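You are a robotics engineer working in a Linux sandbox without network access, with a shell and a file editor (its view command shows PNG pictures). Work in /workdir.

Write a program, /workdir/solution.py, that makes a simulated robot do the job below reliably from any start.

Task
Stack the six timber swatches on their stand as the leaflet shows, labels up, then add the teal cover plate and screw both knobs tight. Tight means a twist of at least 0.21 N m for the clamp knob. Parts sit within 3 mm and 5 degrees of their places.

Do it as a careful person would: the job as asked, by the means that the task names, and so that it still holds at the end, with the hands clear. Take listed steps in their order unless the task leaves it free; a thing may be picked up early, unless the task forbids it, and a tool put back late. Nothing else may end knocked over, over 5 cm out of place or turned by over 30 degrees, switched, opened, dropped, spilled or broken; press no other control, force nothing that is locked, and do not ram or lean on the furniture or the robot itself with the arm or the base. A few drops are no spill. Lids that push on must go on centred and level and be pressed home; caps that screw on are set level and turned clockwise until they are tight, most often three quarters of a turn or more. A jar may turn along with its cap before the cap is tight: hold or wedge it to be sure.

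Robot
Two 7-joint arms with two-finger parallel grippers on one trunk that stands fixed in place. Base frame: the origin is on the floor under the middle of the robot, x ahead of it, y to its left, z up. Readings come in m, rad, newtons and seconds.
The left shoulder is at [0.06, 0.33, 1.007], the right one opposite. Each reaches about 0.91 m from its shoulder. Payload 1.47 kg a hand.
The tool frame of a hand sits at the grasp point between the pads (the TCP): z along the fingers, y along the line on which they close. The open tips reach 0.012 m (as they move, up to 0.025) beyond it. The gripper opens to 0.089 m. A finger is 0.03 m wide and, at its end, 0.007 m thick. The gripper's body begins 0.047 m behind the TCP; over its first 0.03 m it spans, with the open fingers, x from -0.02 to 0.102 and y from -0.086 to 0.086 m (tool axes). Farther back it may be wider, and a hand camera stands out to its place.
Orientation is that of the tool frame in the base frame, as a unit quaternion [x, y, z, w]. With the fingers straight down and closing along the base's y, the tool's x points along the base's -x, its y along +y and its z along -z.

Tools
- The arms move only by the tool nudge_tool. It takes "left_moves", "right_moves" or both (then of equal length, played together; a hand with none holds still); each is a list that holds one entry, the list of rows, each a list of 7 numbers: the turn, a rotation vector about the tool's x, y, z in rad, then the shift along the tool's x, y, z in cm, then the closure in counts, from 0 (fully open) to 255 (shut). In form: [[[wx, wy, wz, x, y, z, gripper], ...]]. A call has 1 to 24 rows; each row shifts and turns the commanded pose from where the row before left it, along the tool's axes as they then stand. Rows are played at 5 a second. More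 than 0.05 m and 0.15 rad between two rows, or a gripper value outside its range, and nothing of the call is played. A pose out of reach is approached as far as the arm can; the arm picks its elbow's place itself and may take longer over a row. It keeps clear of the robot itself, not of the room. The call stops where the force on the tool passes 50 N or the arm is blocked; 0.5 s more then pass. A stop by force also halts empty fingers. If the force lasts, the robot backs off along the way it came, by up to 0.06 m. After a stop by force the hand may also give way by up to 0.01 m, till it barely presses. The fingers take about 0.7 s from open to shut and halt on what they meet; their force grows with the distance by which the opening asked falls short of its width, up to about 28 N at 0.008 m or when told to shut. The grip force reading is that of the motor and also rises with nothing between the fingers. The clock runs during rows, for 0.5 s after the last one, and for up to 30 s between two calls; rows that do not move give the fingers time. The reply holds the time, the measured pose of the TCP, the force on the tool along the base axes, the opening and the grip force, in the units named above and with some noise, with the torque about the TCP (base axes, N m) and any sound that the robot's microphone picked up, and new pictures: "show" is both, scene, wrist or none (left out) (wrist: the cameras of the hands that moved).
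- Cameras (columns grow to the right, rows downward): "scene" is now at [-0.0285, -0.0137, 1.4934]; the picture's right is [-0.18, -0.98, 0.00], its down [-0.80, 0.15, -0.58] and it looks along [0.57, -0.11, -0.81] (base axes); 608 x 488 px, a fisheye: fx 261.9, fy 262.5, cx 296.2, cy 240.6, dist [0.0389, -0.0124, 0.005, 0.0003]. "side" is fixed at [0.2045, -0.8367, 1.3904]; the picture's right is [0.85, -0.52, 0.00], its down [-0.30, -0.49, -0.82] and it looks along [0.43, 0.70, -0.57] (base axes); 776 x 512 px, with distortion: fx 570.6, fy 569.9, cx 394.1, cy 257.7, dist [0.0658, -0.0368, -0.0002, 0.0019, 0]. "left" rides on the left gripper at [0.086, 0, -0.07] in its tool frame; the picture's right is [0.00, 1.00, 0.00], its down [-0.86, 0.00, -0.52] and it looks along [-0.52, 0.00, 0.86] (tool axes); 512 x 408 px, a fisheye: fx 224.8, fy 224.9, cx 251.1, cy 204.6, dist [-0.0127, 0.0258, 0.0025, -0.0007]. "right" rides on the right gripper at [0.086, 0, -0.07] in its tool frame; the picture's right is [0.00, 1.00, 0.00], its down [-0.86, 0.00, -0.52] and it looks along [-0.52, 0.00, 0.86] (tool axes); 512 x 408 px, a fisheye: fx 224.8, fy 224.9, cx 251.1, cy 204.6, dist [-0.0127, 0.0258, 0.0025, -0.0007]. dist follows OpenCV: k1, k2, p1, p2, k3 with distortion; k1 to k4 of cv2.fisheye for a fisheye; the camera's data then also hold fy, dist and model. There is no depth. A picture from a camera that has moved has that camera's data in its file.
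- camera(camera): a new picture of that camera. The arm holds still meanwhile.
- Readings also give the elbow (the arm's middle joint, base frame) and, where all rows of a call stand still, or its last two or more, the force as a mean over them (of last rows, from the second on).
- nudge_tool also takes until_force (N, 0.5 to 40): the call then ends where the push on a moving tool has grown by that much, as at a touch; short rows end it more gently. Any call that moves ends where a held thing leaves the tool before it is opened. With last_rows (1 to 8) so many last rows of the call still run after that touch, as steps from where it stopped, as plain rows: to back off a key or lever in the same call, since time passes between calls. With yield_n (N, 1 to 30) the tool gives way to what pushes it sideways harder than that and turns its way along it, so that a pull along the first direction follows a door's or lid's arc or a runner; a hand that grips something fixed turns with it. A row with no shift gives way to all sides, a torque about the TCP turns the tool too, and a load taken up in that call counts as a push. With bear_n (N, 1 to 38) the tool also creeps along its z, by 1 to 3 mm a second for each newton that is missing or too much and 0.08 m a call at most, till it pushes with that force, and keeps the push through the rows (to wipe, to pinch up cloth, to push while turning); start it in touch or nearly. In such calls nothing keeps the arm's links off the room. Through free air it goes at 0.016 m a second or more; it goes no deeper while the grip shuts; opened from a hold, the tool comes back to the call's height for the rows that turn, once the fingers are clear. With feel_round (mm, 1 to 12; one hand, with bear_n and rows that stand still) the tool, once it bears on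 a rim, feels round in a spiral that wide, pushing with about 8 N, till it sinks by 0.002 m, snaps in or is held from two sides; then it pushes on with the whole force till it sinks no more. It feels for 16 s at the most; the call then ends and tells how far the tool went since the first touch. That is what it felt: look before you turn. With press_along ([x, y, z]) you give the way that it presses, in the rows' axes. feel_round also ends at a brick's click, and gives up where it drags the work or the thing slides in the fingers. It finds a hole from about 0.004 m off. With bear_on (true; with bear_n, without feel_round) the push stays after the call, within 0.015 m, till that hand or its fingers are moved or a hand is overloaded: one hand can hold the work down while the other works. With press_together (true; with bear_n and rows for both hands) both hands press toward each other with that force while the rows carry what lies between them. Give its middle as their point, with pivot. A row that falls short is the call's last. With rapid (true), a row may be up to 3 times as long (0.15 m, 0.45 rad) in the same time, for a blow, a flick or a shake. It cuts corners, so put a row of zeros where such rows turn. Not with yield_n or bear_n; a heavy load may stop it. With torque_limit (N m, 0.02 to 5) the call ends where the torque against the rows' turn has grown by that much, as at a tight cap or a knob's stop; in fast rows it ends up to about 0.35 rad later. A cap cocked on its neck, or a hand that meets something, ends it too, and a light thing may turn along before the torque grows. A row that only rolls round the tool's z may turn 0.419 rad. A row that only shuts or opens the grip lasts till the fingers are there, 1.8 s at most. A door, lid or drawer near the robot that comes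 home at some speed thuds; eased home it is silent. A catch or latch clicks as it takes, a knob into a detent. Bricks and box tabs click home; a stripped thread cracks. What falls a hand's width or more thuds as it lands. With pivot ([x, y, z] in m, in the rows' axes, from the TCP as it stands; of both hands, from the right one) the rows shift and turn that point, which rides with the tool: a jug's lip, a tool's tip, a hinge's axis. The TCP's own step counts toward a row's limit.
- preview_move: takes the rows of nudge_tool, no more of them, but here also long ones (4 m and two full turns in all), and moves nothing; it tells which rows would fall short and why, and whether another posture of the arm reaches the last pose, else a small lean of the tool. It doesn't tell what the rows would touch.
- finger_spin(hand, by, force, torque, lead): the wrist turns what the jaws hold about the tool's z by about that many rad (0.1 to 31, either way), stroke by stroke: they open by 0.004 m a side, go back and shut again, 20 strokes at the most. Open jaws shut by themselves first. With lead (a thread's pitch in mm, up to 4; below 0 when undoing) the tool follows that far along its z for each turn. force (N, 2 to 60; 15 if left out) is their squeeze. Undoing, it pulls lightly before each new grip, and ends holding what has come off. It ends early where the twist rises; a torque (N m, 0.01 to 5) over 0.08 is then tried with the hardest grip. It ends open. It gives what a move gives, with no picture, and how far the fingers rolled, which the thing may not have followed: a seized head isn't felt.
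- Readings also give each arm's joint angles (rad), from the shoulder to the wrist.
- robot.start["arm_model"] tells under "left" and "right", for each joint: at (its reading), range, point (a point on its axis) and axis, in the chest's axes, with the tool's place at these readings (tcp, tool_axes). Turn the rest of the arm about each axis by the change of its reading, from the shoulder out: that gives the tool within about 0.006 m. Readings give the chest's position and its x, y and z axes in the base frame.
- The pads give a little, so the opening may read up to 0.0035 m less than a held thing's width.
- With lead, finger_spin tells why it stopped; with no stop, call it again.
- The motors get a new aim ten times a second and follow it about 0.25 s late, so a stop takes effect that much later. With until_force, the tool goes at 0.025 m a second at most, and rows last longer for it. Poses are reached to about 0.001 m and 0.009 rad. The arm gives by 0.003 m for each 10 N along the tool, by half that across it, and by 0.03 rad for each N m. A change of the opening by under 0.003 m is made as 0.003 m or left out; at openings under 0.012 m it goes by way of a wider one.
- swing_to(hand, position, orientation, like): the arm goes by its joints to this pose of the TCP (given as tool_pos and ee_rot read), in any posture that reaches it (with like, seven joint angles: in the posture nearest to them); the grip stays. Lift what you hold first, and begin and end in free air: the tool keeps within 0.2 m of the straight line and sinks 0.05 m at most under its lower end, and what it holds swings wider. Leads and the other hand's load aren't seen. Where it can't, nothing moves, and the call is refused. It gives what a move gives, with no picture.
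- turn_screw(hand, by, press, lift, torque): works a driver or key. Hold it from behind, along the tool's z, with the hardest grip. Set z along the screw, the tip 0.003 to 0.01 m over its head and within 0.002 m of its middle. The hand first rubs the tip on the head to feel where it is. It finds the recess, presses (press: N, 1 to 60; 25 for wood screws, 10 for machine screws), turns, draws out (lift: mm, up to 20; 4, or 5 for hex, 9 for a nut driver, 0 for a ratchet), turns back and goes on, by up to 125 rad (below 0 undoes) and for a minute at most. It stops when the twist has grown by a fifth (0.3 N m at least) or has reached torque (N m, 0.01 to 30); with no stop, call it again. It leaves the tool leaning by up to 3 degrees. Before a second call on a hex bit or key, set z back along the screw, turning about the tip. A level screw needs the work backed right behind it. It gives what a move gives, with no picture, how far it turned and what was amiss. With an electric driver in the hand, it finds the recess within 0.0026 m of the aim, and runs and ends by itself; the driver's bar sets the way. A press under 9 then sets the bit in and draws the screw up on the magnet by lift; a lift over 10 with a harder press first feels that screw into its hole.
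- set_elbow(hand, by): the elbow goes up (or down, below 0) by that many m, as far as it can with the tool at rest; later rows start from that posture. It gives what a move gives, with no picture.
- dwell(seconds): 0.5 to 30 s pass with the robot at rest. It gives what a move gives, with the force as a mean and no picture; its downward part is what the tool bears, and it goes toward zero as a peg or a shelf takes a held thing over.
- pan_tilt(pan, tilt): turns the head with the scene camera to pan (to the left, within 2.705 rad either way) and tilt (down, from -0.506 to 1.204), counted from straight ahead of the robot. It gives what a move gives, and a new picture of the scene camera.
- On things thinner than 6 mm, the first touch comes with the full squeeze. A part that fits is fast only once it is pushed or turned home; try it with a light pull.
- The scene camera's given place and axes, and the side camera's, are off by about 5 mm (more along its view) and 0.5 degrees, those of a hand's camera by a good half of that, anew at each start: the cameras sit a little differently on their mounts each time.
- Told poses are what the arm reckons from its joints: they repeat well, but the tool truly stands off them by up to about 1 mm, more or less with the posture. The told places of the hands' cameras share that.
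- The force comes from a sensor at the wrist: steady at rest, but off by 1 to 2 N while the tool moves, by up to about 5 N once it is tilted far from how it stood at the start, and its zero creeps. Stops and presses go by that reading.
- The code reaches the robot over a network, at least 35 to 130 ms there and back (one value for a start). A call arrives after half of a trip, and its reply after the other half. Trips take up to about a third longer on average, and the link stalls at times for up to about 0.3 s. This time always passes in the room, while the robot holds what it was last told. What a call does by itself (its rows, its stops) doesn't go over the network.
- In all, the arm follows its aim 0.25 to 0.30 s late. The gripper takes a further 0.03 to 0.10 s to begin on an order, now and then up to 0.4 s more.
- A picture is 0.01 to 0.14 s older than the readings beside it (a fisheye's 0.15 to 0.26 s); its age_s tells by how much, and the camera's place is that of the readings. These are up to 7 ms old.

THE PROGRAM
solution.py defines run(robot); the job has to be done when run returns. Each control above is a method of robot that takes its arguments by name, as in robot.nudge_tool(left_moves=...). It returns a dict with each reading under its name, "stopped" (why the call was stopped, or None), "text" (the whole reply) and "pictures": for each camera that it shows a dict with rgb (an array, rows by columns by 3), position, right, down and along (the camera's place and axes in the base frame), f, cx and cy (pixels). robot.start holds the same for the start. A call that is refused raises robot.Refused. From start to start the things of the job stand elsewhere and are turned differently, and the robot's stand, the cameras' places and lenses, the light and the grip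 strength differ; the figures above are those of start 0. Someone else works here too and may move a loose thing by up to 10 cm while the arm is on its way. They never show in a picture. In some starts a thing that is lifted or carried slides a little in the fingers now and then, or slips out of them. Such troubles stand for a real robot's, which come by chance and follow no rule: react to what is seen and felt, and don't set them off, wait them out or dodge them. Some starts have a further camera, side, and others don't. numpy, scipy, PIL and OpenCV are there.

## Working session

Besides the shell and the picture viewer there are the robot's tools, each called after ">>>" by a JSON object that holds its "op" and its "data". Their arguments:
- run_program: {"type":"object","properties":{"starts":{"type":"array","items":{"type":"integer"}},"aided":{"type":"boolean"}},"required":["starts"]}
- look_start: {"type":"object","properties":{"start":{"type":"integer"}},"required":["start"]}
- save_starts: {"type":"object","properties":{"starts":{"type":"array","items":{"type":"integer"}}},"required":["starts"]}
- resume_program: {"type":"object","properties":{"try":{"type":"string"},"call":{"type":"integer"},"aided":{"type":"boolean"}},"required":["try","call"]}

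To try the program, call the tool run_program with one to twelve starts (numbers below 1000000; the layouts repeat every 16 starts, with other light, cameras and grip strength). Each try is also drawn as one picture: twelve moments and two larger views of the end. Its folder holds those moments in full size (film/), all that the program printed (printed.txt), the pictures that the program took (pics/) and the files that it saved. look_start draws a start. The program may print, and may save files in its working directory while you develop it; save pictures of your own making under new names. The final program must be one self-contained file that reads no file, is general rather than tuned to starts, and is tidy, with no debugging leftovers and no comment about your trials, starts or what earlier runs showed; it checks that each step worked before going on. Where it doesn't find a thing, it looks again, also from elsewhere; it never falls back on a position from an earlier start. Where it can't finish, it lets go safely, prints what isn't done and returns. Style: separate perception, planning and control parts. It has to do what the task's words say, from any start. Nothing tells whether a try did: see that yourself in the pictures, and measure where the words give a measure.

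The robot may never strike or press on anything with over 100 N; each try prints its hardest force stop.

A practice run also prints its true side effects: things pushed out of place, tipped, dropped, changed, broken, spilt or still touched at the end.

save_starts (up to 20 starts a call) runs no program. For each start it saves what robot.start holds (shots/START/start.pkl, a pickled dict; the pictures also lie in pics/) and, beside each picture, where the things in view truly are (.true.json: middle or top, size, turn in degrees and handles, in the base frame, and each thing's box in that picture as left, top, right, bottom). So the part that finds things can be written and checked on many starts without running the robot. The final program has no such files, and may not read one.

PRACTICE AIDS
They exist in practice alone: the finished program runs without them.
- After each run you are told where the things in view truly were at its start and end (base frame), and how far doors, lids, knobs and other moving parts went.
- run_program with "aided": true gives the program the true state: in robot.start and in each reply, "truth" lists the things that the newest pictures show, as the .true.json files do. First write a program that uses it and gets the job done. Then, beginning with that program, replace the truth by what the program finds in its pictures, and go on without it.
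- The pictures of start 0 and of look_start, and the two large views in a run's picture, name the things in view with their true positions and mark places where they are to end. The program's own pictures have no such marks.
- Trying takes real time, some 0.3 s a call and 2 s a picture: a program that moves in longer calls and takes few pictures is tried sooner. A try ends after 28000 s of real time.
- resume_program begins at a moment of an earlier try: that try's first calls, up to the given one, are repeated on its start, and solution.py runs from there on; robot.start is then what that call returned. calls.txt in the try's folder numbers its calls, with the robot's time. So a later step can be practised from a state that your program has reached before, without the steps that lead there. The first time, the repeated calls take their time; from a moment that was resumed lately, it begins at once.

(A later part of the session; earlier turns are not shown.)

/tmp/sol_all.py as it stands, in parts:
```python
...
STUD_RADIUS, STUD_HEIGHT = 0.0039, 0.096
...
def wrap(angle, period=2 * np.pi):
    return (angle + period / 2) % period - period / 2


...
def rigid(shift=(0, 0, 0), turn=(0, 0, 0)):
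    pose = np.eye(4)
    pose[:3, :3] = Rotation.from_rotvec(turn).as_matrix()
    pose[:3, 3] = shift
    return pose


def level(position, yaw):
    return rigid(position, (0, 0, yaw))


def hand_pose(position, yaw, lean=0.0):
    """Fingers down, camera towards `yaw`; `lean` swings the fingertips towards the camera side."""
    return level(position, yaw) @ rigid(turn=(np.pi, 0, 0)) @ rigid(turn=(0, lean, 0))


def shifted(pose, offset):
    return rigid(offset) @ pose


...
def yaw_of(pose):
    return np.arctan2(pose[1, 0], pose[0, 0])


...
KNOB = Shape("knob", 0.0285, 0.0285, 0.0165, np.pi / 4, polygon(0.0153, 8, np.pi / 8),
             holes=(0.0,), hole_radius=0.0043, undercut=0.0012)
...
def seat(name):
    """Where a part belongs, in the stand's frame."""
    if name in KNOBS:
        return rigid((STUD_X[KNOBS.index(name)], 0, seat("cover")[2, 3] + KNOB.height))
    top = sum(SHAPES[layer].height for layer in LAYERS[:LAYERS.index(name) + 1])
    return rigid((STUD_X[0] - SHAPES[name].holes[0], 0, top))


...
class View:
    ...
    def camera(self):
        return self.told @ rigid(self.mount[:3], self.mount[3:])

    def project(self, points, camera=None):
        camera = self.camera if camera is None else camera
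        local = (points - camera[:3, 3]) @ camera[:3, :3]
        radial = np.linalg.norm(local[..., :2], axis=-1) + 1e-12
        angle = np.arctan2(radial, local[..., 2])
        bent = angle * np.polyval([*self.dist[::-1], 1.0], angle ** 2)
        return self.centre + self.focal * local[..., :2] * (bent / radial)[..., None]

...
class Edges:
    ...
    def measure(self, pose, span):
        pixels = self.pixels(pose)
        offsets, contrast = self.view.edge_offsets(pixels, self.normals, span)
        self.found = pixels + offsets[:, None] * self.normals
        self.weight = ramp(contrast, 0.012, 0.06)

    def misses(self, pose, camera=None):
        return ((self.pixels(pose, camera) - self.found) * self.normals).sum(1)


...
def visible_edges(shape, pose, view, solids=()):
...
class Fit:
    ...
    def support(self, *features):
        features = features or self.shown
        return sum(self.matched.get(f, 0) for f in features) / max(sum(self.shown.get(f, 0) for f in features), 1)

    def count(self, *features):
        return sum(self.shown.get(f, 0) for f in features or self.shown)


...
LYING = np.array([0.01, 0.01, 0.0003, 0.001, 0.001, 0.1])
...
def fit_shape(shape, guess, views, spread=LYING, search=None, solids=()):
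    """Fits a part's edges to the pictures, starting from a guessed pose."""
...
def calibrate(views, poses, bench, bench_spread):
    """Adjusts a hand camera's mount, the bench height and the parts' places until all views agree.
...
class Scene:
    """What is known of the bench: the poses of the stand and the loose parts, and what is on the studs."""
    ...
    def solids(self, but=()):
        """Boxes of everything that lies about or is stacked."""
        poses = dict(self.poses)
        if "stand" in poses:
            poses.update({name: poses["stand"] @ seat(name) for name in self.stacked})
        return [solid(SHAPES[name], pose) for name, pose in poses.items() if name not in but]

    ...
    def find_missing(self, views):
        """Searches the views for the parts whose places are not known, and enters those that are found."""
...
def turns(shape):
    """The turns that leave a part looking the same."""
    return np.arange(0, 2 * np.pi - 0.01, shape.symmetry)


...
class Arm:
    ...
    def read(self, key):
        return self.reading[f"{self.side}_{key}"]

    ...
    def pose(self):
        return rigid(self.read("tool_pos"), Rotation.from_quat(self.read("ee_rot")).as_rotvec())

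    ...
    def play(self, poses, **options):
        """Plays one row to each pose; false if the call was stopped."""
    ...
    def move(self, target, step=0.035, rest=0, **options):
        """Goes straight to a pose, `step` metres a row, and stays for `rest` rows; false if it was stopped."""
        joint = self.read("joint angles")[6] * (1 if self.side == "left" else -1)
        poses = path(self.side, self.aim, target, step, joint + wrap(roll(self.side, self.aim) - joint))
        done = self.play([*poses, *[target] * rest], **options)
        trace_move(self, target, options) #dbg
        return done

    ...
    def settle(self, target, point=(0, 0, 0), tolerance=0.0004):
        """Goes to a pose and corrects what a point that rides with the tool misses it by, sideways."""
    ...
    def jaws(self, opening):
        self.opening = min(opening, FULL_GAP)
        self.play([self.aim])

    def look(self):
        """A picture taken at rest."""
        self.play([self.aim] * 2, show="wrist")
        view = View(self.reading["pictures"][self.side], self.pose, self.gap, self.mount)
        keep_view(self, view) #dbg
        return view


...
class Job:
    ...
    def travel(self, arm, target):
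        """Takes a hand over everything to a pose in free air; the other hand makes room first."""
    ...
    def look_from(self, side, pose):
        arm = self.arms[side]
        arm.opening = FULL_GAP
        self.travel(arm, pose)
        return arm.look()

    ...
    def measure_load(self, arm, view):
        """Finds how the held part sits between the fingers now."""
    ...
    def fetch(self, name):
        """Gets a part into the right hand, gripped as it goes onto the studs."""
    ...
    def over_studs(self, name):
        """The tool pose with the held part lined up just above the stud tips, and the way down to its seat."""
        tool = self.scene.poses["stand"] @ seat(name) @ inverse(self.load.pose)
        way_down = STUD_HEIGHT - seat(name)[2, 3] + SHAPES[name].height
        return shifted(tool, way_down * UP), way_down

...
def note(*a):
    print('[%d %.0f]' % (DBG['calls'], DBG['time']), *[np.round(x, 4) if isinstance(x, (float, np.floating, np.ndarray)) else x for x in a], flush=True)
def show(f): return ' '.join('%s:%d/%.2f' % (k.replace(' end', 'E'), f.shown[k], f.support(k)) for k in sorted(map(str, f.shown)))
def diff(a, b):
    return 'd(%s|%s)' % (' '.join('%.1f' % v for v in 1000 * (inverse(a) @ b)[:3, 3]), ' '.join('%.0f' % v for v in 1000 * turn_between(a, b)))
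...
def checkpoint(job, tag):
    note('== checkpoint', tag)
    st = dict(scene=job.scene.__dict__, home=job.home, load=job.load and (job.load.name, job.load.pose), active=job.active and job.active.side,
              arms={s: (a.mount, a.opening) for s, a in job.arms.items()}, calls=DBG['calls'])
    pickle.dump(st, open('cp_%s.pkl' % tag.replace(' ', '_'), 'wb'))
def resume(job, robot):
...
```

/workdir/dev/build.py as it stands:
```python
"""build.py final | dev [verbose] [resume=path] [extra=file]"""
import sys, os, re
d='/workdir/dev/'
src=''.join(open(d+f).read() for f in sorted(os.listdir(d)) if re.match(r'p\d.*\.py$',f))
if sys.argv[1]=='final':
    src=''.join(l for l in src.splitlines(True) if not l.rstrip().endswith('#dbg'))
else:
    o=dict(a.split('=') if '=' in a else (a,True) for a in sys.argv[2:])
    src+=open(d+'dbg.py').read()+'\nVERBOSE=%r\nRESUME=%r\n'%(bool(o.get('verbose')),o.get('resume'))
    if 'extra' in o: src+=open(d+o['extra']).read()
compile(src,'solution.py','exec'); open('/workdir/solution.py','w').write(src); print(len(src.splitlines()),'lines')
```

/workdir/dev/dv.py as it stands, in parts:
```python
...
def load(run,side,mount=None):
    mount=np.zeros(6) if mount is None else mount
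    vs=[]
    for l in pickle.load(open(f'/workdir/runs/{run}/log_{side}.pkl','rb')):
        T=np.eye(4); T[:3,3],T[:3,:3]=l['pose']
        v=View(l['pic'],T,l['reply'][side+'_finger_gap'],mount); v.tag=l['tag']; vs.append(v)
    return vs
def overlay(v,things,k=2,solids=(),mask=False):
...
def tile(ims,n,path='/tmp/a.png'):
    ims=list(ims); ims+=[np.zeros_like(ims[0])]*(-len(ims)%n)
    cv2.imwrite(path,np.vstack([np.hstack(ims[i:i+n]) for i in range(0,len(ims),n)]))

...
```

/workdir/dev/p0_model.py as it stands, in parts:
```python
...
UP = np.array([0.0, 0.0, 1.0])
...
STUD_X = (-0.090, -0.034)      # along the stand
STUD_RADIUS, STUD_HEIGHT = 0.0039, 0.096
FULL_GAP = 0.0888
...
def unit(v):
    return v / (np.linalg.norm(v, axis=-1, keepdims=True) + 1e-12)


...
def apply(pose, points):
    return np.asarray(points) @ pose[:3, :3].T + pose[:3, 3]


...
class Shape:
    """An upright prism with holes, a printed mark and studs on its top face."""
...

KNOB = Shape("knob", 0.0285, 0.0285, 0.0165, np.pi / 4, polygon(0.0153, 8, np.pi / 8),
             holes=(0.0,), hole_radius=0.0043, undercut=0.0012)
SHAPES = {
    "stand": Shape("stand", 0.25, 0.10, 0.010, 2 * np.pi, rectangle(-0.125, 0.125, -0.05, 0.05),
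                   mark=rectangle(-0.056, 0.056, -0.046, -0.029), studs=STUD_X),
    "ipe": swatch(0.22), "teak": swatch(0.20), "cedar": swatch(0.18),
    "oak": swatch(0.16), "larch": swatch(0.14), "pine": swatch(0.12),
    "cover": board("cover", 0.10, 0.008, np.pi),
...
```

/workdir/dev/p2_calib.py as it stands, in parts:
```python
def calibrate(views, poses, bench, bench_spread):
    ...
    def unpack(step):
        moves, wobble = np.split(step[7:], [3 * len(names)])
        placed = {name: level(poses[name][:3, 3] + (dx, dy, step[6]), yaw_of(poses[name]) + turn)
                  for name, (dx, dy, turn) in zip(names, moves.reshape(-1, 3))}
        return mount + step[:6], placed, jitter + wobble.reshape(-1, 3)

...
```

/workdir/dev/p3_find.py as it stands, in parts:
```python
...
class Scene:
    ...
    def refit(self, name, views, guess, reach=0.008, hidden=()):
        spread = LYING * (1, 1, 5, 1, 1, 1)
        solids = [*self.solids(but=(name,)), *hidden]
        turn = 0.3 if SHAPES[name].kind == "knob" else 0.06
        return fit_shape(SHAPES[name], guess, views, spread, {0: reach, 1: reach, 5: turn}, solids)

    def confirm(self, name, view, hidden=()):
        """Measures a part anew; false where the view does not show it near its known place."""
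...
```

View /tmp/a.png

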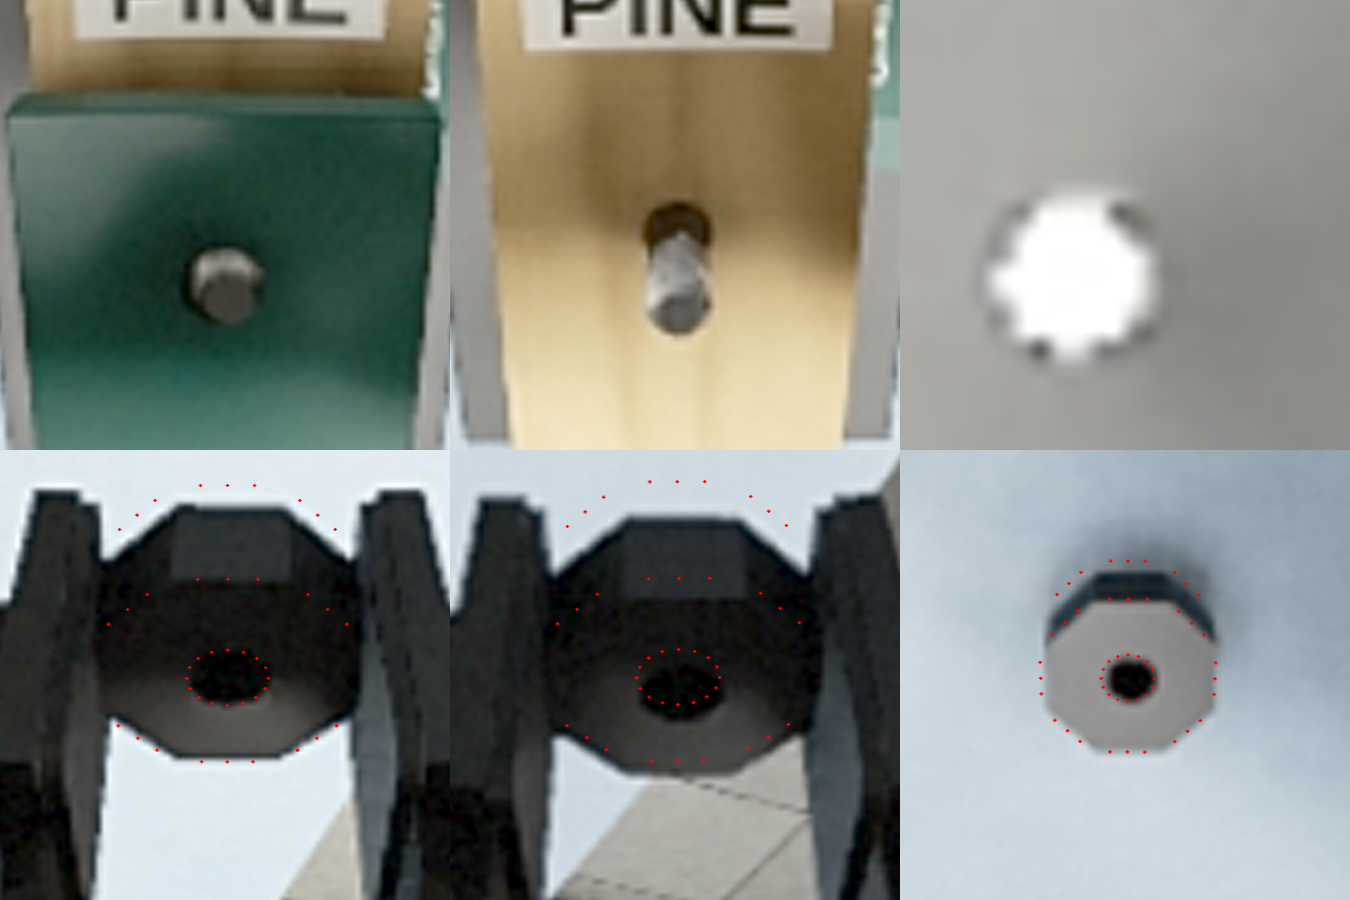

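```bash
cd /workdir/dev; python - <<'E'
s=open('p0_model.py').read()
def rep(a,b):
    global s
    assert s.count(a)==1,(a,s.count(a)); s=s.replace(a,b)
rep("0.0039, 0.096","0.0039, 0.093")
rep('''Shape("stand", 0.25, 0.10, 0.010,''','''Shape("stand", 0.25, 0.10, 0.013,''')
rep("studs=STUD_X),","studs=STUD_X, undercut=0.003),")
rep("0.0285, 0.0285, 0.0165,","0.0285, 0.0285, 0.016,")
rep("undercut=0.0012","undercut=0.004")
open('p0_model.py','w').write(s)
E
cat > t10.py <<'E'
from dv import *
from collections import defaultdict
acc=defaultdict(list)
def tally(name,pose,v,solids=(),tag=''):
    sh=SHAPES[name]; e=visible_edges(sh,pose,v,solids)
    if len(e.points)<10: return
    e.measure(pose,2.5); m=-e.misses(pose)
    for p,f,n,mi,w in zip(e.points,e.feature,e.normals,m,e.weight):
        if w<.5: continue
        foot=p[2]<-1e-6
        if f=='hole':
            c=min(sh.holes,key=lambda x:abs(x-p[0])); d=unit(np.array([p[0]-c,p[1],0])); key='hole r'
        elif f=='stud':
            c=min(sh.studs,key=lambda x:abs(x-p[0])); d=unit(np.array([p[0]-c,p[1],0])); key='stud r '+('top' if p[2]>.08 else 'low')
            if abs(d[0])>.7:
                acc[(sh.kind,'stud x %.3f'%c+tag)].append(mi/(((v.project(apply(pose,p+(1e-3,0,0)))-v.project(apply(pose,p)))*n).sum()))
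            if abs(d[1])>.7:
                acc[(sh.kind,'stud y'+tag)].append(mi/(((v.project(apply(pose,p+(0,1e-3,0)))-v.project(apply(pose,p)))*n).sum()))
        elif f=='mark':
            i=np.argmin([abs(p[0]-sh.mark[0,0]),abs(p[0]-sh.mark[2,0]),abs(p[1]-sh.mark[0,1]),abs(p[1]-sh.mark[2,1])]); d=np.array([[1,0,0],[1,0,0],[0,1,0],[0,1,0]][i]); key='mark '+['x0','x1','y0','y1'][i]
        elif foot: d=UP; key='foot z'
        elif sh.kind=='knob': d=unit(p); key='out'
        elif f=='side': d=np.array([0,np.sign(p[1]),0]); key='side out %+d'%np.sign(p[1])
        else: d=np.array([np.sign(p[0]),0,0]); key=str(f)+' out'
        r=((v.project(apply(pose,p+1e-3*d))-v.project(apply(pose,p)))*n).sum()
        if abs(r)>.3: acc[(sh.kind,key+tag)].append(mi/r)
for s in (0,2,3,4,5,6,9,10,11,12):
    R=load(f'004_start{s}','right'); sc=Scene(); sc.find_missing.__func__.__globals__['note']=lambda *a:None
    sc.find_missing(R[:2]); P0=dict(sc.poses)
    R2=load(f'004_start{s}','right'); b2=calibrate(R2[:5],P0,.74,.003)
    sc.bench=calibrate(R[:5],sc.poses,.74,.0003)
    print(s,'free bench %.4f'%b2,R[0].mount*1000,np.median(np.abs(calibrate.dbg[1])).round(3))
    for v in R:
        for n in sc.poses:
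            if np.linalg.norm(v.camera[:3,3]-sc.poses[n][:3,3])<.3:
                f=fit_shape(SHAPES[n],sc.poses[n],[v],LYING*(1,1,.3,1,1,1),None,sc.solids(but=(n,)))
                if f.count()>25 and f.support()>.7: tally(n,f.pose,v,sc.solids(but=(n,)))
for k in sorted(acc): print(k,len(acc[k]),np.percentile(acc[k],[25,50,75]).round(2))
E
python t10.py
```

```text
0 free bench 0.7410 [ 1.4152 -3.7645 -2.0749 -0.6559  3.5061  2.3385] 0.161
2 free bench 0.7464 [ 0.9795 -4.3149 -3.4708 -4.4481 -4.693  -1.8105] 0.293
3 free bench 0.7416 [ 0.8041 -1.6914 -1.0635 -1.5739  1.8144 -4.4919] 0.21
4 free bench 0.7426 [-2.0254 -0.6361 -2.946   3.5593  5.4186 -2.0488] 0.184
5 free bench 0.7411 [ 1.4559  3.1907  0.6197  0.8417 -1.3798  5.5386] 0.141
6 free bench 0.7409 [-1.9132 -2.412  -1.3388 -7.6471  0.7447  0.947 ] 0.146
9 free bench 0.7432 [-0.3493 -0.8993 -2.9895 -1.9603 -1.3146 -1.19  ] 0.19
10 free bench 0.7408 [ 0.295  -0.617   0.6511  1.5123 -1.7967  2.8927] 0.164
11 free bench 0.7409 [ 2.6348  0.8799 -0.7175 -1.5633  1.3059 -4.7395] 0.155
12 free bench 0.7407 [-0.0198 -0.2587 -0.0529 -2.0158  1.9932  2.9115] 0.155
('cover', 'foot z') 142 [-0.26 -0.02  0.16]
('cover', 'hole end out') 168 [-0.38 -0.16  0.13]
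('cover', 'hole r') 966 [-0.02  0.15  0.35]
('cover', 'label end out') 242 [-0.45 -0.17  0.02]
('cover', 'side out +1') 504 [-0.16 -0.    0.16]
('cover', 'side out -1') 312 [-0.15 -0.02  0.23]
('knob', 'foot z') 227 [-0.65 -0.3  -0.01]
('knob', 'hole r') 1279 [-0.01  0.09  0.18]
('knob', 'out') 1474 [-0.35 -0.17 -0.03]
('stand', 'foot z') 386 [-0.06  0.23  0.49]
('stand', 'hole end out') 670 [-0.25  0.    0.28]
('stand', 'label end out') 672 [-0.15  0.04  0.38]
('stand', 'mark x0') 120 [-0.22  0.24  0.74]
('stand', 'mark x1') 109 [-1.77 -0.95 -0.59]
('stand', 'mark y1') 837 [-0.75 -0.39 -0.18]
('stand', 'side out +1') 1535 [-0.04  0.07  0.18]
('stand', 'side out -1') 886 [-0.22 -0.06  0.04]
('stand', 'stud r low') 1498 [-0.2  -0.03  0.09]
('stand', 'stud r top') 192 [-0.29  0.01  0.19]
('stand', 'stud x -0.034') 439 [-0.23 -0.05  0.08]
('stand', 'stud x -0.090') 302 [-0.18 -0.01  0.12]
('stand', 'stud y') 1005 [-0.17  0.03  0.19]
('swatch', 'foot z') 479 [-0.24 -0.02  0.2 ]
('swatch', 'hole end out') 142 [-0.39 -0.19 -0.03]
('swatch', 'hole r') 693 [-0.04  0.04  0.16]
('swatch', 'mark x0') 166 [-0.22  0.07  0.64]
('swatch', 'mark y0') 46 [-0.46 -0.35 -0.22]
('swatch', 'mark y1') 54 [-0.34 -0.21 -0.09]
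('swatch', 'side out +1') 450 [-0.15 -0.07  0.02]
('swatch', 'side out -1') 467 [-0.32 -0.17 -0.05]
```

```bash
cd /workdir/dev; sed -i 's/undercut=0.004/undercut=0.0037/; s/rectangle(-0.056, 0.056, -0.046, -0.029)/rectangle(-0.0555, 0.0555, -0.046, -0.0294)/' p0_model.py; cat > t11.py <<'E'
from dv import *
import dv
dv.__dict__['note']=lambda *a:None
for s in (2,3,9,4):
    R=load(f'004_start{s}','right'); sc=Scene(); sc.find_missing(R[:2]); out=[]
    for k in (.99,.995,1,1.005,1.01):
        R=load(f'004_start{s}','right')
        for v in R: v.focal=v.focal*k
        calibrate(R[:5],dict(sc.poses),.74,.0003); out.append((k,np.median(np.abs(calibrate.dbg[1])).round(3),(R[0].mount[2]*1000).round(1)))
    print(s,R[0].focal/k,*['%.3f:%.3f/%.1f'%o for o in out], np.abs(calibrate.dbg[0]).max()*1000)
R=load('004_start2','right'); sc=Scene(); sc.find_missing(R[:2]); calibrate(R[:5],sc.poses,.74,.0003)
tile([overlay(v,sc.poses,k=1.5) for v in R[2:4]],2)
E
python t11.py
```

```text
2 [224.8 224.9] 0.990:0.296/0.4 0.995:0.289/-1.5 1.000:0.296/-3.5 1.005:0.306/-5.4 1.010:0.321/-7.3 1.0219969409508995
3 [224.8 224.9] 0.990:0.246/2.4 0.995:0.221/0.6 1.000:0.211/-1.1 1.005:0.233/-2.8 1.010:0.243/-4.4 0.576825363080312
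9 [224.8 224.9] 0.990:0.246/0.6 0.995:0.210/-1.1 1.000:0.190/-2.9 1.005:0.191/-4.6 1.010:0.203/-6.2 0.5259372526764275
4 [224.8 224.9] 0.990:0.241/2.1 0.995:0.231/0.2 1.000:0.232/-1.5 1.005:0.251/-3.2 1.010:0.281/-4.7 1.135040293988778
```

View /tmp/a.png

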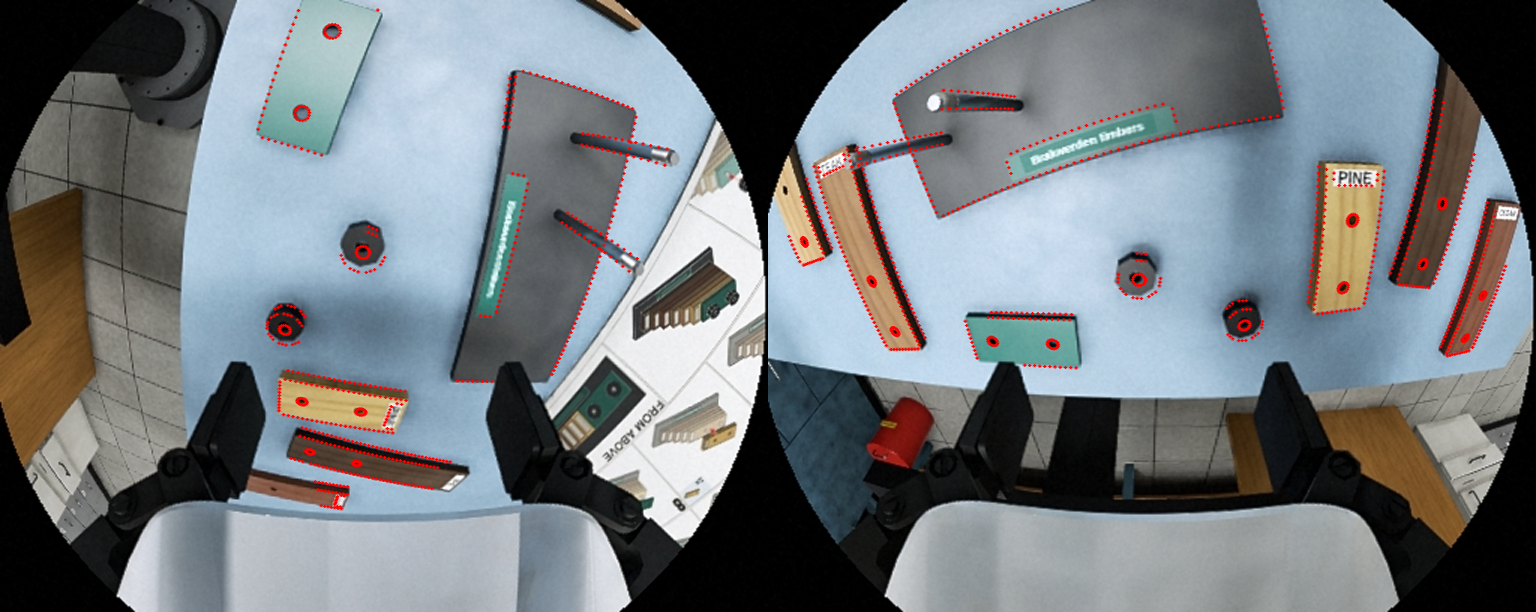

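```bash
cd /workdir/dev; python - <<'E'
def edit(f,*pairs):
    s=open(f).read()
    for a,b in pairs:
        assert s.count(a)==1,(a,s.count(a)); s=s.replace(a,b)
    open(f,'w').write(s)
edit('p2_calib.py',("""level(poses[name][:3, 3] + (dx, dy, step[6]), yaw_of(poses[name]) + turn)
""","""level((*poses[name][:2, 3] + (dx, dy), bench + step[6] + SHAPES[name].height), yaw_of(poses[name]) + turn)
"""))
edit('p3_find.py',("""        spread = LYING * (1, 1, 5, 1, 1, 1)
""","""        spread = LYING * (1, 1, 2, 1, 1, 1)
        if name not in self.stacked:
            guess = level((*guess[:2, 3], self.bench + SHAPES[name].height), yaw_of(guess))
"""))
E
python t10.py | head -10
cat > x2.py <<'E'

def run(robot):
    job = resume(Job(robot), robot); arm = job.right; sc = job.scene; sc.bench = .7405
    name = 'first knob'; shape = KNOB
    sc.confirm("stand", job.look_from("right", sc.poses["stand"] @ hand_pose((0, 0, STUD_HEIGHT + 0.045), 0)))
    job.fetch(name)
    job.load.pose = max([job.load.pose @ level((0, 0, 0), t) for t in turns(shape)], key=lambda p: p[0, 0])
    tips, down = job.over_studs(name)
    job.travel(arm, shifted(tips, .012 * UP))
    job.measure_load(arm, arm.look()); print(job.load.pose)
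    tips, down = job.over_studs(name)
    arm.settle(shifted(tips, .004 * UP), job.load.pose[:3, 3])
    arm.move(shifted(tips, -.014 * UP), step=.002, until_force=3)
    note('below tips', (tips[2, 3] - arm.pose[2, 3]) * 1000)
    arm.look(); print([t for t in arm.reading['truth'] if 'knob' in t['name'] or 'stand' in t['name']])
    checkpoint(job, 'on stud')
    for i in range(5):
        r = arm.reading = arm.robot.finger_spin(hand='right', by=6.28, force=30, torque=0.28, lead=1.25); arm.aim = arm.pose; arm.opening = arm.gap
        print({k: v for k, v in r.items() if not k.startswith('left') and k not in ('text', 'truth', 'pictures') and 'chest' not in k})
        if i == 0: print(r['text'])
        arm.look(); print([t for t in arm.reading['truth'] if 'knob' in t['name'] or 'stand' in t['name']])
E
python build.py dev verbose resume=/workdir/runs/007_start6/cp_cover.pkl extra=x2.py
```

```text
0 free bench 0.7405 [ 0.995  -3.6392 -2.8217 -1.0642  4.4352  2.9878] 0.119
2 free bench 0.7408 [ 1.47   -0.2211 -9.7514 -0.2472 -6.224   1.0481] 0.14
3 free bench 0.7399 [ 0.7792 -0.6284 -3.8275 -1.1186  1.9536 -3.651 ] 0.147
4 free bench 0.7405 [-2.3209 -0.0502 -5.3036  2.4793  5.6926 -0.0447] 0.145
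5 free bench 0.7406 [ 1.4792  3.3652 -0.0146  0.6942 -1.3428  5.5707] 0.147
6 free bench 0.7408 [-2.0767 -2.3451 -1.5736 -7.6237  1.2247  0.8199] 0.131
9 free bench 0.7400 [-0.2369  0.1033 -6.2285 -2.9939 -2.0176  0.5771] 0.15
10 free bench 0.7390 [ 0.5609  0.7881 -2.0416  2.6416 -2.6537  4.1838] 0.137
11 free bench 0.7411 [ 2.3942  0.9511 -0.8609 -1.0733  2.1762 -5.1452] 0.134
12 free bench 0.7411 [-0.0412  0.0525 -0.1937 -1.0053  2.1649  3.0746] 0.12
1313 lines
```

>>> {"op": "resume_program", "data": {"try": "007_start6", "call": 299, "aided": true}}

```text
start 6: the program ran to its end; ended at 677 s after 30 calls; force stops 0; side effects: none; picture: runs/008_start6/film.png
truly, at the start (base frame, m): swatch stand middle [0.765, -0.106, 0.793], turned -81.0 degrees; ipe swatch middle [0.712, -0.395, 0.746], turned 5.0 degrees; teak swatch middle [0.652, 0.094, 0.746], turned 2.0 degrees; cedar swatch middle [0.747, -0.519, 0.746], turned 12.0 degrees; oak swatch middle [0.728, 0.28, 0.746], turned 12.0 degrees; larch swatch middle [0.654, 0.183, 0.746], turned -3.0 degrees; pine swatch middle [0.661, -0.302, 0.746], turned 9.0 degrees; cover plate middle [0.62, -0.013, 0.744], turned -82.0 degrees; clamp knob middle [0.604, -0.161, 0.748], turned -102.0 degrees; clamp knob middle [0.651, -0.228, 0.748], turned -97.0 degrees
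truly, at the end (base frame, m): swatch stand middle [0.712, -0.096, 0.793], turned -64.0 degrees; ipe swatch middle [0.711, -0.094, 0.759], turned -64.0 degrees; teak swatch middle [0.708, -0.086, 0.771], turned -64.0 degrees; cedar swatch middle [0.703, -0.076, 0.783], turned -64.0 degrees; oak swatch middle [0.699, -0.068, 0.795], turned -64.0 degrees; larch swatch middle [0.694, -0.058, 0.807], turned -64.0 degrees; pine swatch middle [0.69, -0.05, 0.819], turned -64.0 degrees; cover plate middle [0.685, -0.041, 0.829], turned 116.0 degrees; clamp knob middle [0.672, -0.015, 0.842], turned -136.0 degrees; clamp knob middle [0.651, -0.228, 0.748], turned -97.0 degrees; swatch stack leaflet middle [0.964, -0.041, 0.873], turned -92.0 degrees
'right_finger_gap': 0.0436, 'right_finger_force': 0.1, 'right_joint angles': [0.595, 0.956, -0.246, 0.916, 0.195, 1.309, 1.513], 'right_elbow': [0.29, -0.19, 1.134], 'head pan, tilt': [-0.187, 0.984], 'fingers rolled': 6.283, 'strokes': 3}
[{'name': 'swatch stand', 'centre': [0.712, -0.096, 0.793], 'size': [0.25, 0.1, 0.106], 'yaw': -64.0, 'tilt': 0, 'foot_top_z': [0.74, 0.846]}, {'name': 'clamp knob', 'centre': [0.673, -0.015, 0.845], 'size': [0.03, 0.029, 0.017], 'yaw': -136.0, 'tilt': 0, 'foot_top_z': [0.836, 0.853]}, {'name': 'clamp knob', 'centre': [0.651, -0.228, 0.748], 'size': [0.03, 0.029, 0.017], 'yaw': -97.0, 'tilt': 0, 'foot_top_z': [0.74, 0.757]}]
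{'stopped': None, 'time': 646.9, 'right_tool_pos': [0.6722, -0.0157, 0.8622], 'right_ee_rot': [0.848, -0.53, -0.003, 0.015], 'right_ft_force': [0.3, -0.5, -0.4], 'right_mean force': [0.52, -0.26, -0.42], 'right_ft_torque': [0.11, 0.07, -0.01], 'right_finger_gap': 0.0436, 'right_finger_force': 0.1, 'right_joint angles': [0.571, 0.962, -0.194, 0.902, 0.152, 1.321, 1.534], 'right_elbow': [0.292, -0.1932, 1.1329], 'head pan, tilt': [-0.187, 0.984], 'fingers rolled': 6.283, 'strokes': 3}
[{'name': 'swatch stand', 'centre': [0.712, -0.096, 0.793], 'size': [0.25, 0.1, 0.106], 'yaw': -64.0, 'tilt': 0, 'foot_top_z': [0.74, 0.846]}, {'name': 'clamp knob', 'centre': [0.673, -0.015, 0.844], 'size': [0.03, 0.029, 0.017], 'yaw': -136.0, 'tilt': 0, 'foot_top_z': [0.835, 0.852]}, {'name': 'clamp knob', 'centre': [0.651, -0.228, 0.748], 'size': [0.03, 0.029, 0.017], 'yaw': -97.0, 'tilt': 0, 'foot_top_z': [0.74, 0.757]}]
{'stopped': None, 'time': 675.9, 'right_tool_pos': [0.672, -0.0155, 0.8612], 'right_ee_rot': [0.848, -0.529, -0.008, 0.019], 'right_ft_force': [-0.1, -0.3, -0.1], 'right_mean force': [-0.01, 0.08, -0.39], 'right_ft_torque': [0.08, 0.0, 0.0], 'right_finger_gap': 0.0436, 'right_finger_force': 0.0, 'right_joint angles': [0.555, 0.976, -0.168, 0.874, 0.136, 1.34, 1.539], 'right_elbow': [0.2962, -0.194, 1.1281], 'head pan, tilt': [-0.187, 0.984], 'fingers rolled': 6.283, 'strokes': 3}
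[{'name': 'swatch stand', 'centre': [0.712, -0.096, 0.793], 'size': [0.25, 0.1, 0.106], 'yaw': -64.0, 'tilt': 0, 'foot_top_z': [0.74, 0.846]}, {'name': 'clamp knob', 'centre': [0.672, -0.015, 0.842], 'size': [0.03, 0.029, 0.017], 'yaw': -136.0, 'tilt': 0, 'foot_top_z': [0.834, 0.851]}, {'name': 'clamp knob', 'centre': [0.651, -0.228, 0.748], 'size': [0.03, 0.029, 0.017], 'yaw': -97.0, 'tilt': 0, 'foot_top_z': [0.74, 0.757]}]
```

```bash
cd /workdir; grep -v "^left" runs/008_start6/printed.txt | cut -c1-900 | head -60
```

```text
[300 505]     r [ 0.7115 -0.0963  0.8926] d(-0.5 -1.0 -0.8|1 -1 -1) F [0.4, 0.0, 0.2] [0.04, 0.08, -0.01] g 0.0888  
[301 506] unconfirmed stand holeE:1/1.00 labelE:20/1.00 mark:2/0.47 side:100/1.00 stud:4/1.00
[302 508]     r [ 0.6043 -0.1613  0.8835] d(0.3 -0.1 0.3|4 -1 -3) F [0.0, -0.1, -0.1] [0.03, 0.03, -0.01] g 0.0888  
[303 509]     r [ 0.6043 -0.1613  0.8488] d(-0.2 -0.1 0.1|1 -3 -1) F [0.0, 0.0, 0.1] [0.02, 0.02, 0.0] g 0.0888  
[304 510] confirm first knob d(-1.1 0.6 -1.2|-0 -0 0) hole:16/1.00 side:33/1.00 T(-0.9 0.1 -0.8)
[305 511]     r [ 0.6031 -0.1609  0.7925] d(0.5 -0.7 0.1|3 1 -3) F [0.2, -0.2, -0.2] [0.06, 0.05, -0.01] g 0.0424  
[306 513]     r [ 0.6031 -0.1609  0.7675] d(0.1 -0.6 0.1|3 1 -1) F [0.6, -0.2, -0.1] [0.06, 0.11, 0.0] g 0.0424 {'until_force': 4} 
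[307 515]     r [ 0.6031 -0.1609  0.7675] d(0.1 -0.6 0.1|4 1 -3) F [0.5, -0.1, -0.1] [0.04, 0.1, 0.0] g 0.0424  
[309 517]     r [ 0.6031 -0.1609  0.7975] d(-0.1 -0.8 -0.3|4 1 -3) F [0.5, 0.1, -0.6] [0.02, 0.1, 0.0] g 0.0292  
[310 519]     r [ 0.6031 -0.1609  0.8973] d(0.2 -0.1 0.9|4 1 -3) F [0.0, -0.3, -0.1] [0.07, 0.02, 0.0] g 0.0292  
[311 522]     r [ 0.6728 -0.0153  0.8973] d(0.1 0.3 -1.4|-2 -2 -1) F [0.0, -0.1, -0.6] [0.04, 0.01, -0.01] g 0.0292  
[312 522]     r [ 0.6728 -0.0153  0.8863] d(0.1 0.2 -1.0|-2 -2 -1) F [0.2, 0.2, -0.1] [-0.01, 0.05, 0.0] g 0.0292  
[313 524] held first knob d(-0.1 -0.2 1.5|-0 3 -0) hole:16/0.84 side:27/0.78
[[ 1.      0.0004  0.0031 -0.0003]
 [ 0.0004 -1.     -0.0001  0.0002]
 [ 0.0031  0.0001 -1.      0.0093]
 [ 0.      0.      0.      1.    ]]
[314 525]     r [ 0.6731 -0.0153  0.8767] d(0.1 0.3 -1.3|-2 -5 -0) F [-0.2, 0.0, -0.5] [0.02, -0.01, 0.0] g 0.0292  
[315 527]     r [ 0.6731 -0.0153  0.8767] d(0.1 0.5 -0.4|-2 -5 -0) F [0.2, -0.2, -0.5] [0.06, 0.04, 0.0] g 0.0292  
[316 528]     r [ 0.6731 -0.0153  0.8767] d(-0.2 -0.7 0.7|-2 -5 -0) F [0.0, -0.1, -0.3] [0.04, 0.01, 0.0] g 0.0292  
[317 530]     r [ 0.6731 -0.0153  0.8767] d(0.5 -0.0 -0.2|-3 -2 -0) F [-0.1, -0.1, -0.4] [0.04, 0.0, 0.0] g 0.0292  
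[318 531]     r [ 0.6731 -0.0153  0.8587] d(-0.2 0.2 -8.7|-2 -5 -0) F [-1.2, 0.3, -0.5] [0.02, 0.05, -0.02] g 0.0288 {'until_force': 3} stopped in row 6 (
[318 531] below tips 5.3291
[{'name': 'swatch stand', 'centre': [0.712, -0.096, 0.793], 'size': [0.25, 0.1, 0.106], 'yaw': -64.0, 'tilt': 0, 'foot_top_z': [0.74, 0.846]}, {'name': 'clamp knob', 'centre': [0.673, -0.015, 0.849], 'size': [0.03, 0.029, 0.017], 'yaw': -133.0, 'tilt': 0, 'foot_top_z': [0.84, 0.857]}, {'name': 'clamp knob', 'centre': [0.651, -0.228, 0.748], 'size': [0.03, 0.029, 0.017], 'yaw': -97.0, 'tilt': 0, 'foot_top_z': [0.74, 0.757]}]
[319 532] == checkpoint on stud
{'stopped': None, 'time': 559.8, 'right_tool_pos': [0.6728, -0.0152, 0.8661], 'right_ee_rot': [0.846, -0.533, 0.002, 0.002], 'right_ft_force': [0.2, -0.3, -0.4], 'right_mean force': [0.13, -0.18, -0.36], 'right_ft_torque': [0.08, 0.05, 0.0], 'right_finger_gap': 0.0436, 'right_finger_force': 0.0, 'right_joint angles': [0.745, 0.976, -0.545, 0.958, 0.454, 1.311, 1.415], 'right_elbow': [0.2751, -0.1679, 1.134], 'head pan, tilt': [-0.187, 0.984], 'fingers rolled': 6.283, 'strokes': 3}
time: 559.8
right_tool_pos: [0.6728, -0.0152, 0.8661]
right_ee_rot: [0.846, -0.533, 0.002, 0.002]
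right_ft_force: [0.2, -0.3, -0.4]
right_mean force: [0.13, -0.18, -0.36]
right_ft_torque: [0.08, 0.05, 0.0]
right_finger_gap: 0.0436
right_finger_force: 0.0
right_joint angles: [0.745, 0.976, -0.545, 0.958, 0.454, 1.311, 1.415]
right_elbow: [0.2751, -0.1679, 1.134]
chest position: [-0.0003, -0.0001, 1.007]
chest axes: [[1.0, 0.0, 0.0], [0.0, 1.0, 0.0], [0.0, 0.0, 1.0]]
head pan, tilt: [-0.187, 0.984]
fingers rolled: 6.283
strokes: 3
[{'name': 'swatch stand', 'centre': [0.712, -0.096, 0.793], 'size': [0.25, 0.1, 0.106], 'yaw': -64.0, 'tilt': 0, 'foot_top_z': [0.74, 0.846]}, {'name': 'clamp knob', 'centre': [0.673, -0.015, 0.847], 'size': [0.03, 0.029, 0.017], 'yaw': -134.0, 'tilt': 0, 'foot_top_z': [0.839, 0.856]}, {'name': 'clamp knob', 'centre': [0.651, -0.228, 0.748], 'size': [0.03, 0.029, 0.017], 'yaw': -97.0, 'tilt': 0, 'foot_top_z': [0.74, 0.757]}]
{'stopped': None, 'time': 588.5, 'right_tool_pos': [0.6733, -0.0158, 0.8652], 'right_ee_rot': [0.848, -0.531, 0.0, 0.007], 'right_ft_force': [-0.2, -0.4, -0.1], 'right_mean force': [-0.06, -0.21, -0.25], 'right_ft_torque': [0.08, -0.02, 0.0], 'right_finger_gap': 0.0436, 'right_finger_force': 0.1, 'right_joint angles': [0.646, 0.955, -0.346, 0.935, 0.283, 1.304, 1.48], 'right_elbow': [0.2841, -0.1831, 1.1361], 'head pan, tilt': [-0.187, 0.984], 'fingers rolled': 6.283, 'strokes': 3}
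[{'name': 'swatch stand', 'centre': [0.712, -0.096, 0.793], 'size': [0.25, 0.1, 0.106], 'yaw': -64.0, 'tilt': 0, 'foot_top_z': [0.74, 0.846]}, {'name': 'clamp knob', 'centre': [0.673, -0.015, 0.846], 'size': [0.03, 0.029, 0.017], 'yaw': -135.0, 'tilt': 0, 'foot_top_z': [0.838, 0.855]}, {'name': 'clamp knob', 'centre': [0.651, -0.228, 0.748], 'size': [0.03, 0.029, 0.017], 'yaw': -97.0, 'tilt': 0, 'foot_top_z': [0.74, 0.757]}]
{'stopped': None, 'time': 617.5, 'right_tool_pos': [0.6739, -0.0159, 0.8635], 'right_ee_rot': [0.848, -0.53, -0.001, 0.012], 'right_ft_force': [0.1, -0.5, -0.2], 'right_mean force': [0.03, -0.44, -0.19], 'right_ft_torque': [0.11, 0.04, 0.0], 'right_finger_gap': 0.0436, 'right_finger_force': 0.1, 'right_joint angles': [0.595, 0.956, -0.246, 0.916, 0.195, 1.309, 1.513], 'right_elbow': [0.29, -0.19, 1.134], 'head pan, tilt': [-0.187, 0.984], 'fingers rolled': 6.283, 'strokes': 3}
[{'name': 'swatch stand', 'centre': [0.712, -0.096, 0.793], 'size': [0.25, 0.1, 0.106], 'yaw': -64.0, 'tilt': 0, 'foot_top_z': [0.74, 0.846]}, {'name': 'clamp knob', 'centre': [0.673, -0.015, 0.845], 'size': [0.03, 0.029, 0.017], 'yaw': -136.0, 'tilt': 0, 'foot_top_z': [0.836, 0.853]}, {'name': 'clamp knob', 'centre': [0.651, -0.228, 0.748], 'size': [0.03, 0.029, 0.017], 'yaw': -97.0, 'tilt': 0, 'foot_top_z': [0.74, 0.757]}]
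{'stopped': None, 'time': 646.9, 'right_tool_pos': [0.6722, -0.0157, 0.8622], 'right_ee_rot': [0.848, -0.53, -0.003, 0.015], 'right_ft_force': [0.3, -0.5, -0.4], 'right_mean force': [0.52, -0.26, -0.42], 'right_ft_torque': [0.11, 0.07, -0.01], 'right_finger_gap': 0.0436, 'right_finger_force': 0.1, 'right_joint angles': [0.571, 0.962, -0.194, 0.902, 0.152, 1.321, 1.534], 'right_elbow': [0.292, -0.1932, 1.1329], 'head pan, tilt': [-0.187, 0.984], 'fingers rolled': 6.283, 'strokes': 3}
[{'name': 'swatch stand', 'centre': [0.712, -0.096, 0.793], 'size': [0.25, 0.1, 0.106], 'yaw': -64.0, 'tilt': 0, 'foot_top_z': [0.74, 0.846]}, {'name': 'clamp knob', 'centre': [0.673, -0.015, 0.844], 'size': [0.03, 0.029, 0.017], 'yaw': -136.0, 'tilt': 0, 'foot_top_z': [0.835, 0.852]}, {'name': 'clamp knob', 'centre': [0.651, -0.228, 0.748], 'size': [0.03, 0.029, 0.017], 'yaw': -97.0, 'tilt': 0, 'foot_top_z': [0.74, 0.757]}]
{'stopped': None, 'time': 675.9, 'right_tool_pos': [0.672, -0.0155, 0.8612], 'right_ee_rot': [0.848, -0.529, -0.008, 0.019], 'right_ft_force': [-0.1, -0.3, -0.1], 'right_mean force': [-0.01, 0.08, -0.39], 'right_ft_torque': [0.08, 0.0, 0.0], 'right_finger_gap': 0.0436, 'right_finger_force': 0.0, 'right_joint angles': [0.555, 0.976, -0.168, 0.874, 0.136, 1.34, 1.539], 'right_elbow': [0.2962, -0.194, 1.1281], 'head pan, tilt': [-0.187, 0.984], 'fingers rolled': 6.283, 'strokes': 3}
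[{'name': 'swatch stand', 'centre': [0.712, -0.096, 0.793], 'size': [0.25, 0.1, 0.106], 'yaw': -64.0, 'tilt': 0, 'foot_top_z': [0.74, 0.846]}, {'name': 'clamp knob', 'centre': [0.672, -0.015, 0.842], 'size': [0.03, 0.029, 0.017], 'yaw': -136.0, 'tilt': 0, 'foot_top_z': [0.834, 0.851]}, {'name': 'clamp knob', 'centre': [0.651, -0.228, 0.748], 'size': [0.03, 0.029, 0.017], 'yaw': -97.0, 'tilt': 0, 'foot_top_z': [0.74, 0.757]}]
```

```bash
cd /workdir/dev; tail -2 ../runs/008_start6/calls.txt; cat > x3.py <<'E'

def run(robot):
    job = resume(Job(robot), robot); arm = job.right; sc = job.scene
    def rep(r):
        print({k: v for k, v in r.items() if not k.startswith('left') and k not in ('text', 'truth', 'pictures') and 'chest' not in k and 'joint' not in k and 'elbow' not in k and 'head' not in k})
    def tr():
        arm.look(); print([(t['centre'], t['yaw']) for t in arm.reading['truth'] if 'knob' in t['name'] or 'stand' in t['name']])
    arm.opening = .043
    t = hand_pose(arm.pose[:3, 3], yaw_of(arm.pose)); t[:2, 3] = (sc.poses['stand'] @ seat('first knob'))[:2, 3]
    arm.settle(t)
    r = arm.reading = arm.robot.finger_spin(hand='right', by=12, force=30, torque=0.28, lead=1.25); arm.aim = arm.pose; arm.opening = arm.gap
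    rep(r); print(r['text'][-400:]); tr()
    r = arm.reading = arm.robot.finger_spin(hand='right', by=3, force=30, torque=0.28, lead=1.25); arm.aim = arm.pose; arm.opening = arm.gap
    rep(r); tr()
    v = arm.look()
    f = fit_shape(KNOB, sc.poses['stand'] @ seat('first knob') @ level((0,0,0), 0), [v], LYING * (1,1,5,1,1,3), {0: .002, 1: .002, 5: .4})
    note('knob', diff(sc.poses['stand'] @ seat('first knob'), f.pose), show(f))
    y = yaw_of(t) + wrap(yaw_of(f.pose) - yaw_of(t), np.pi / 4)
    arm.settle(hand_pose((*t[:2, 3], arm.pose[2, 3]), y)); rep(arm.reading)
    arm.jaws(0); arm.play([arm.aim] * 3); rep(arm.reading)
    for i in range(14):
        arm.play([arm.aim @ rigid(turn=(0, 0, .01))] * 2); note(i, np.degrees(yaw_of(arm.pose)), arm.read('ft_torque'), arm.gap, arm.read('ft_force'))
        if abs(arm.read('ft_torque')[2]) > .33: break
    arm.jaws(.043); tr()
E
python build.py dev verbose resume=/workdir/runs/008_start6/cp_on_stud.pkl extra=x3.py
```

```text
328 675.9 s finger_spin
329 676.9 s nudge_tool
1316 lines
```

>>> {"op": "resume_program", "data": {"try": "008_start6", "call": 329, "aided": true}}

```text
start 6: the program ran to its end; ended at 753 s after 25 calls; force stops 0; side effects: none; picture: runs/009_start6/film.png
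truly, at the start (base frame, m): swatch stand middle [0.765, -0.106, 0.793], turned -81.0 degrees; ipe swatch middle [0.712, -0.395, 0.746], turned 5.0 degrees; teak swatch middle [0.652, 0.094, 0.746], turned 2.0 degrees; cedar swatch middle [0.747, -0.519, 0.746], turned 12.0 degrees; oak swatch middle [0.728, 0.28, 0.746], turned 12.0 degrees; larch swatch middle [0.654, 0.183, 0.746], turned -3.0 degrees; pine swatch middle [0.661, -0.302, 0.746], turned 9.0 degrees; cover plate middle [0.62, -0.013, 0.744], turned -82.0 degrees; clamp knob middle [0.604, -0.161, 0.748], turned -102.0 degrees; clamp knob middle [0.651, -0.228, 0.748], turned -97.0 degrees
truly, at the end (base frame, m): swatch stand middle [0.712, -0.096, 0.793], turned -64.0 degrees; ipe swatch middle [0.711, -0.094, 0.759], turned -64.0 degrees; teak swatch middle [0.708, -0.086, 0.771], turned -64.0 degrees; cedar swatch middle [0.703, -0.076, 0.783], turned -64.0 degrees; oak swatch middle [0.698, -0.068, 0.795], turned -64.0 degrees; larch swatch middle [0.694, -0.058, 0.807], turned -64.0 degrees; pine swatch middle [0.689, -0.05, 0.819], turned -64.0 degrees; cover plate middle [0.685, -0.041, 0.829], turned 116.0 degrees; clamp knob middle [0.672, -0.015, 0.841], turned -156.0 degrees; clamp knob middle [0.651, -0.228, 0.748], turned -97.0 degrees; swatch stack leaflet middle [0.964, -0.041, 0.873], turned -92.0 degrees
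0.187, 0.984]
fingers rolled: 5.899
strokes: 4
stopped: the twist at the wrist rose to the torque asked for
[([0.712, -0.096, 0.793], -64.0), ([0.672, -0.015, 0.841], -146.0), ([0.651, -0.228, 0.748], -97.0)]
{'stopped': 'the twist at the wrist rose to the torque asked for', 'time': 729.5, 'right_tool_pos': [0.672, -0.0153, 0.8592], 'right_ee_rot': [0.941, -0.34, -0.001, 0.001], 'right_ft_force': [-0.2, -0.2, -0.1], 'right_mean force': [-0.08, -0.01, -0.06], 'right_ft_torque': [0.08, 0.0, 0.01], 'right_finger_gap': 0.0448, 'right_finger_force': 0.1, 'fingers rolled': 0.384, 'strokes': 2}
[([0.712, -0.096, 0.793], -64.0), ([0.672, -0.015, 0.841], -148.0), ([0.651, -0.228, 0.748], -97.0)]
[325 732] knob d(0.3 -1.1 0.8|-0 -0 458) hole:16/1.00 side:33/0.89
[326 734]     r [ 0.6728 -0.0151  0.8591] d(-0.0 -0.0 0.2|0 -6 -3) F [0.1, -0.6, -0.3] [0.13, 0.04, 0.01] g 0.0444  
{'stopped': None, 'time': 734.0, 'right_tool_pos': [0.6728, -0.0151, 0.8589], 'right_ee_rot': [0.748, -0.663, -0.002, -0.002], 'right_ft_force': [0.1, -0.6, -0.3], 'right_mean force': [0.0, -0.57, -0.3], 'right_ft_torque': [0.13, 0.04, 0.01], 'right_finger_gap': 0.0444, 'right_finger_force': 0.1}
{'stopped': None, 'time': 736.3, 'right_tool_pos': [0.6725, -0.0151, 0.8589], 'right_ee_rot': [0.749, -0.663, -0.002, -0.002], 'right_ft_force': [0.4, -0.4, -0.4], 'right_mean force': [-0.41, -0.7, 0.02], 'right_ft_torque': [0.15, -0.06, 0.07], 'right_finger_gap': 0.0292, 'right_finger_force': 22.2}
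[329 737] 0 -83.3527 [0.07, 0.04, 0.15] 0.0292 [-1.5, -0.9, 0.6]
[330 738] 1 -84.0851 [0.22, -0.1, 0.16] 0.0292 [0.1, -0.6, -0.2]
[331 739] 2 -84.3237 [0.19, -0.08, 0.23] 0.0292 [-0.5, -0.8, -0.1]
[332 740] 3 -85.056 [0.14, -0.06, 0.18] 0.0292 [-1.4, -1.0, 0.4]
[333 741] 4 -85.7876 [0.19, -0.06, 0.19] 0.0292 [0.4, -0.3, -0.4]
[334 742] 5 -86.1114 [0.12, 0.03, 0.21] 0.0292 [1.0, -0.1, -0.5]
[335 743] 6 -86.7591 [0.14, -0.08, 0.19] 0.0292 [-0.7, -0.6, 0.0]
[336 744] 7 -87.5687 [0.13, -0.08, 0.19] 0.0292 [-0.6, -0.5, -0.3]
[337 745] 8 -87.731 [0.18, -0.1, 0.17] 0.0292 [0.4, -0.4, -0.3]
[338 746] 9 -88.3791 [0.13, -0.1, 0.19] 0.0292 [-0.7, -0.6, -0.1]
[339 747] 10 -89.109 [0.15, -0.03, 0.2] 0.0292 [-0.1, -0.8, -0.3]
[340 748] 11 -89.8377 [0.16, 0.01, 0.23] 0.0292 [1.1, -0.3, -0.3]
[341 750] 12 -90.0808 [0.02, 0.07, 0.2] 0.0292 [-0.7, -0.5, 0.5]
[342 751] 13 -90.8102 [0.09, -0.02, 0.21] 0.0292 [0.2, -0.5, -0.3]
[([0.712, -0.096, 0.793], -64.0), ([0.672, -0.015, 0.841], -156.0), ([0.651, -0.228, 0.748], -97.0)]
```

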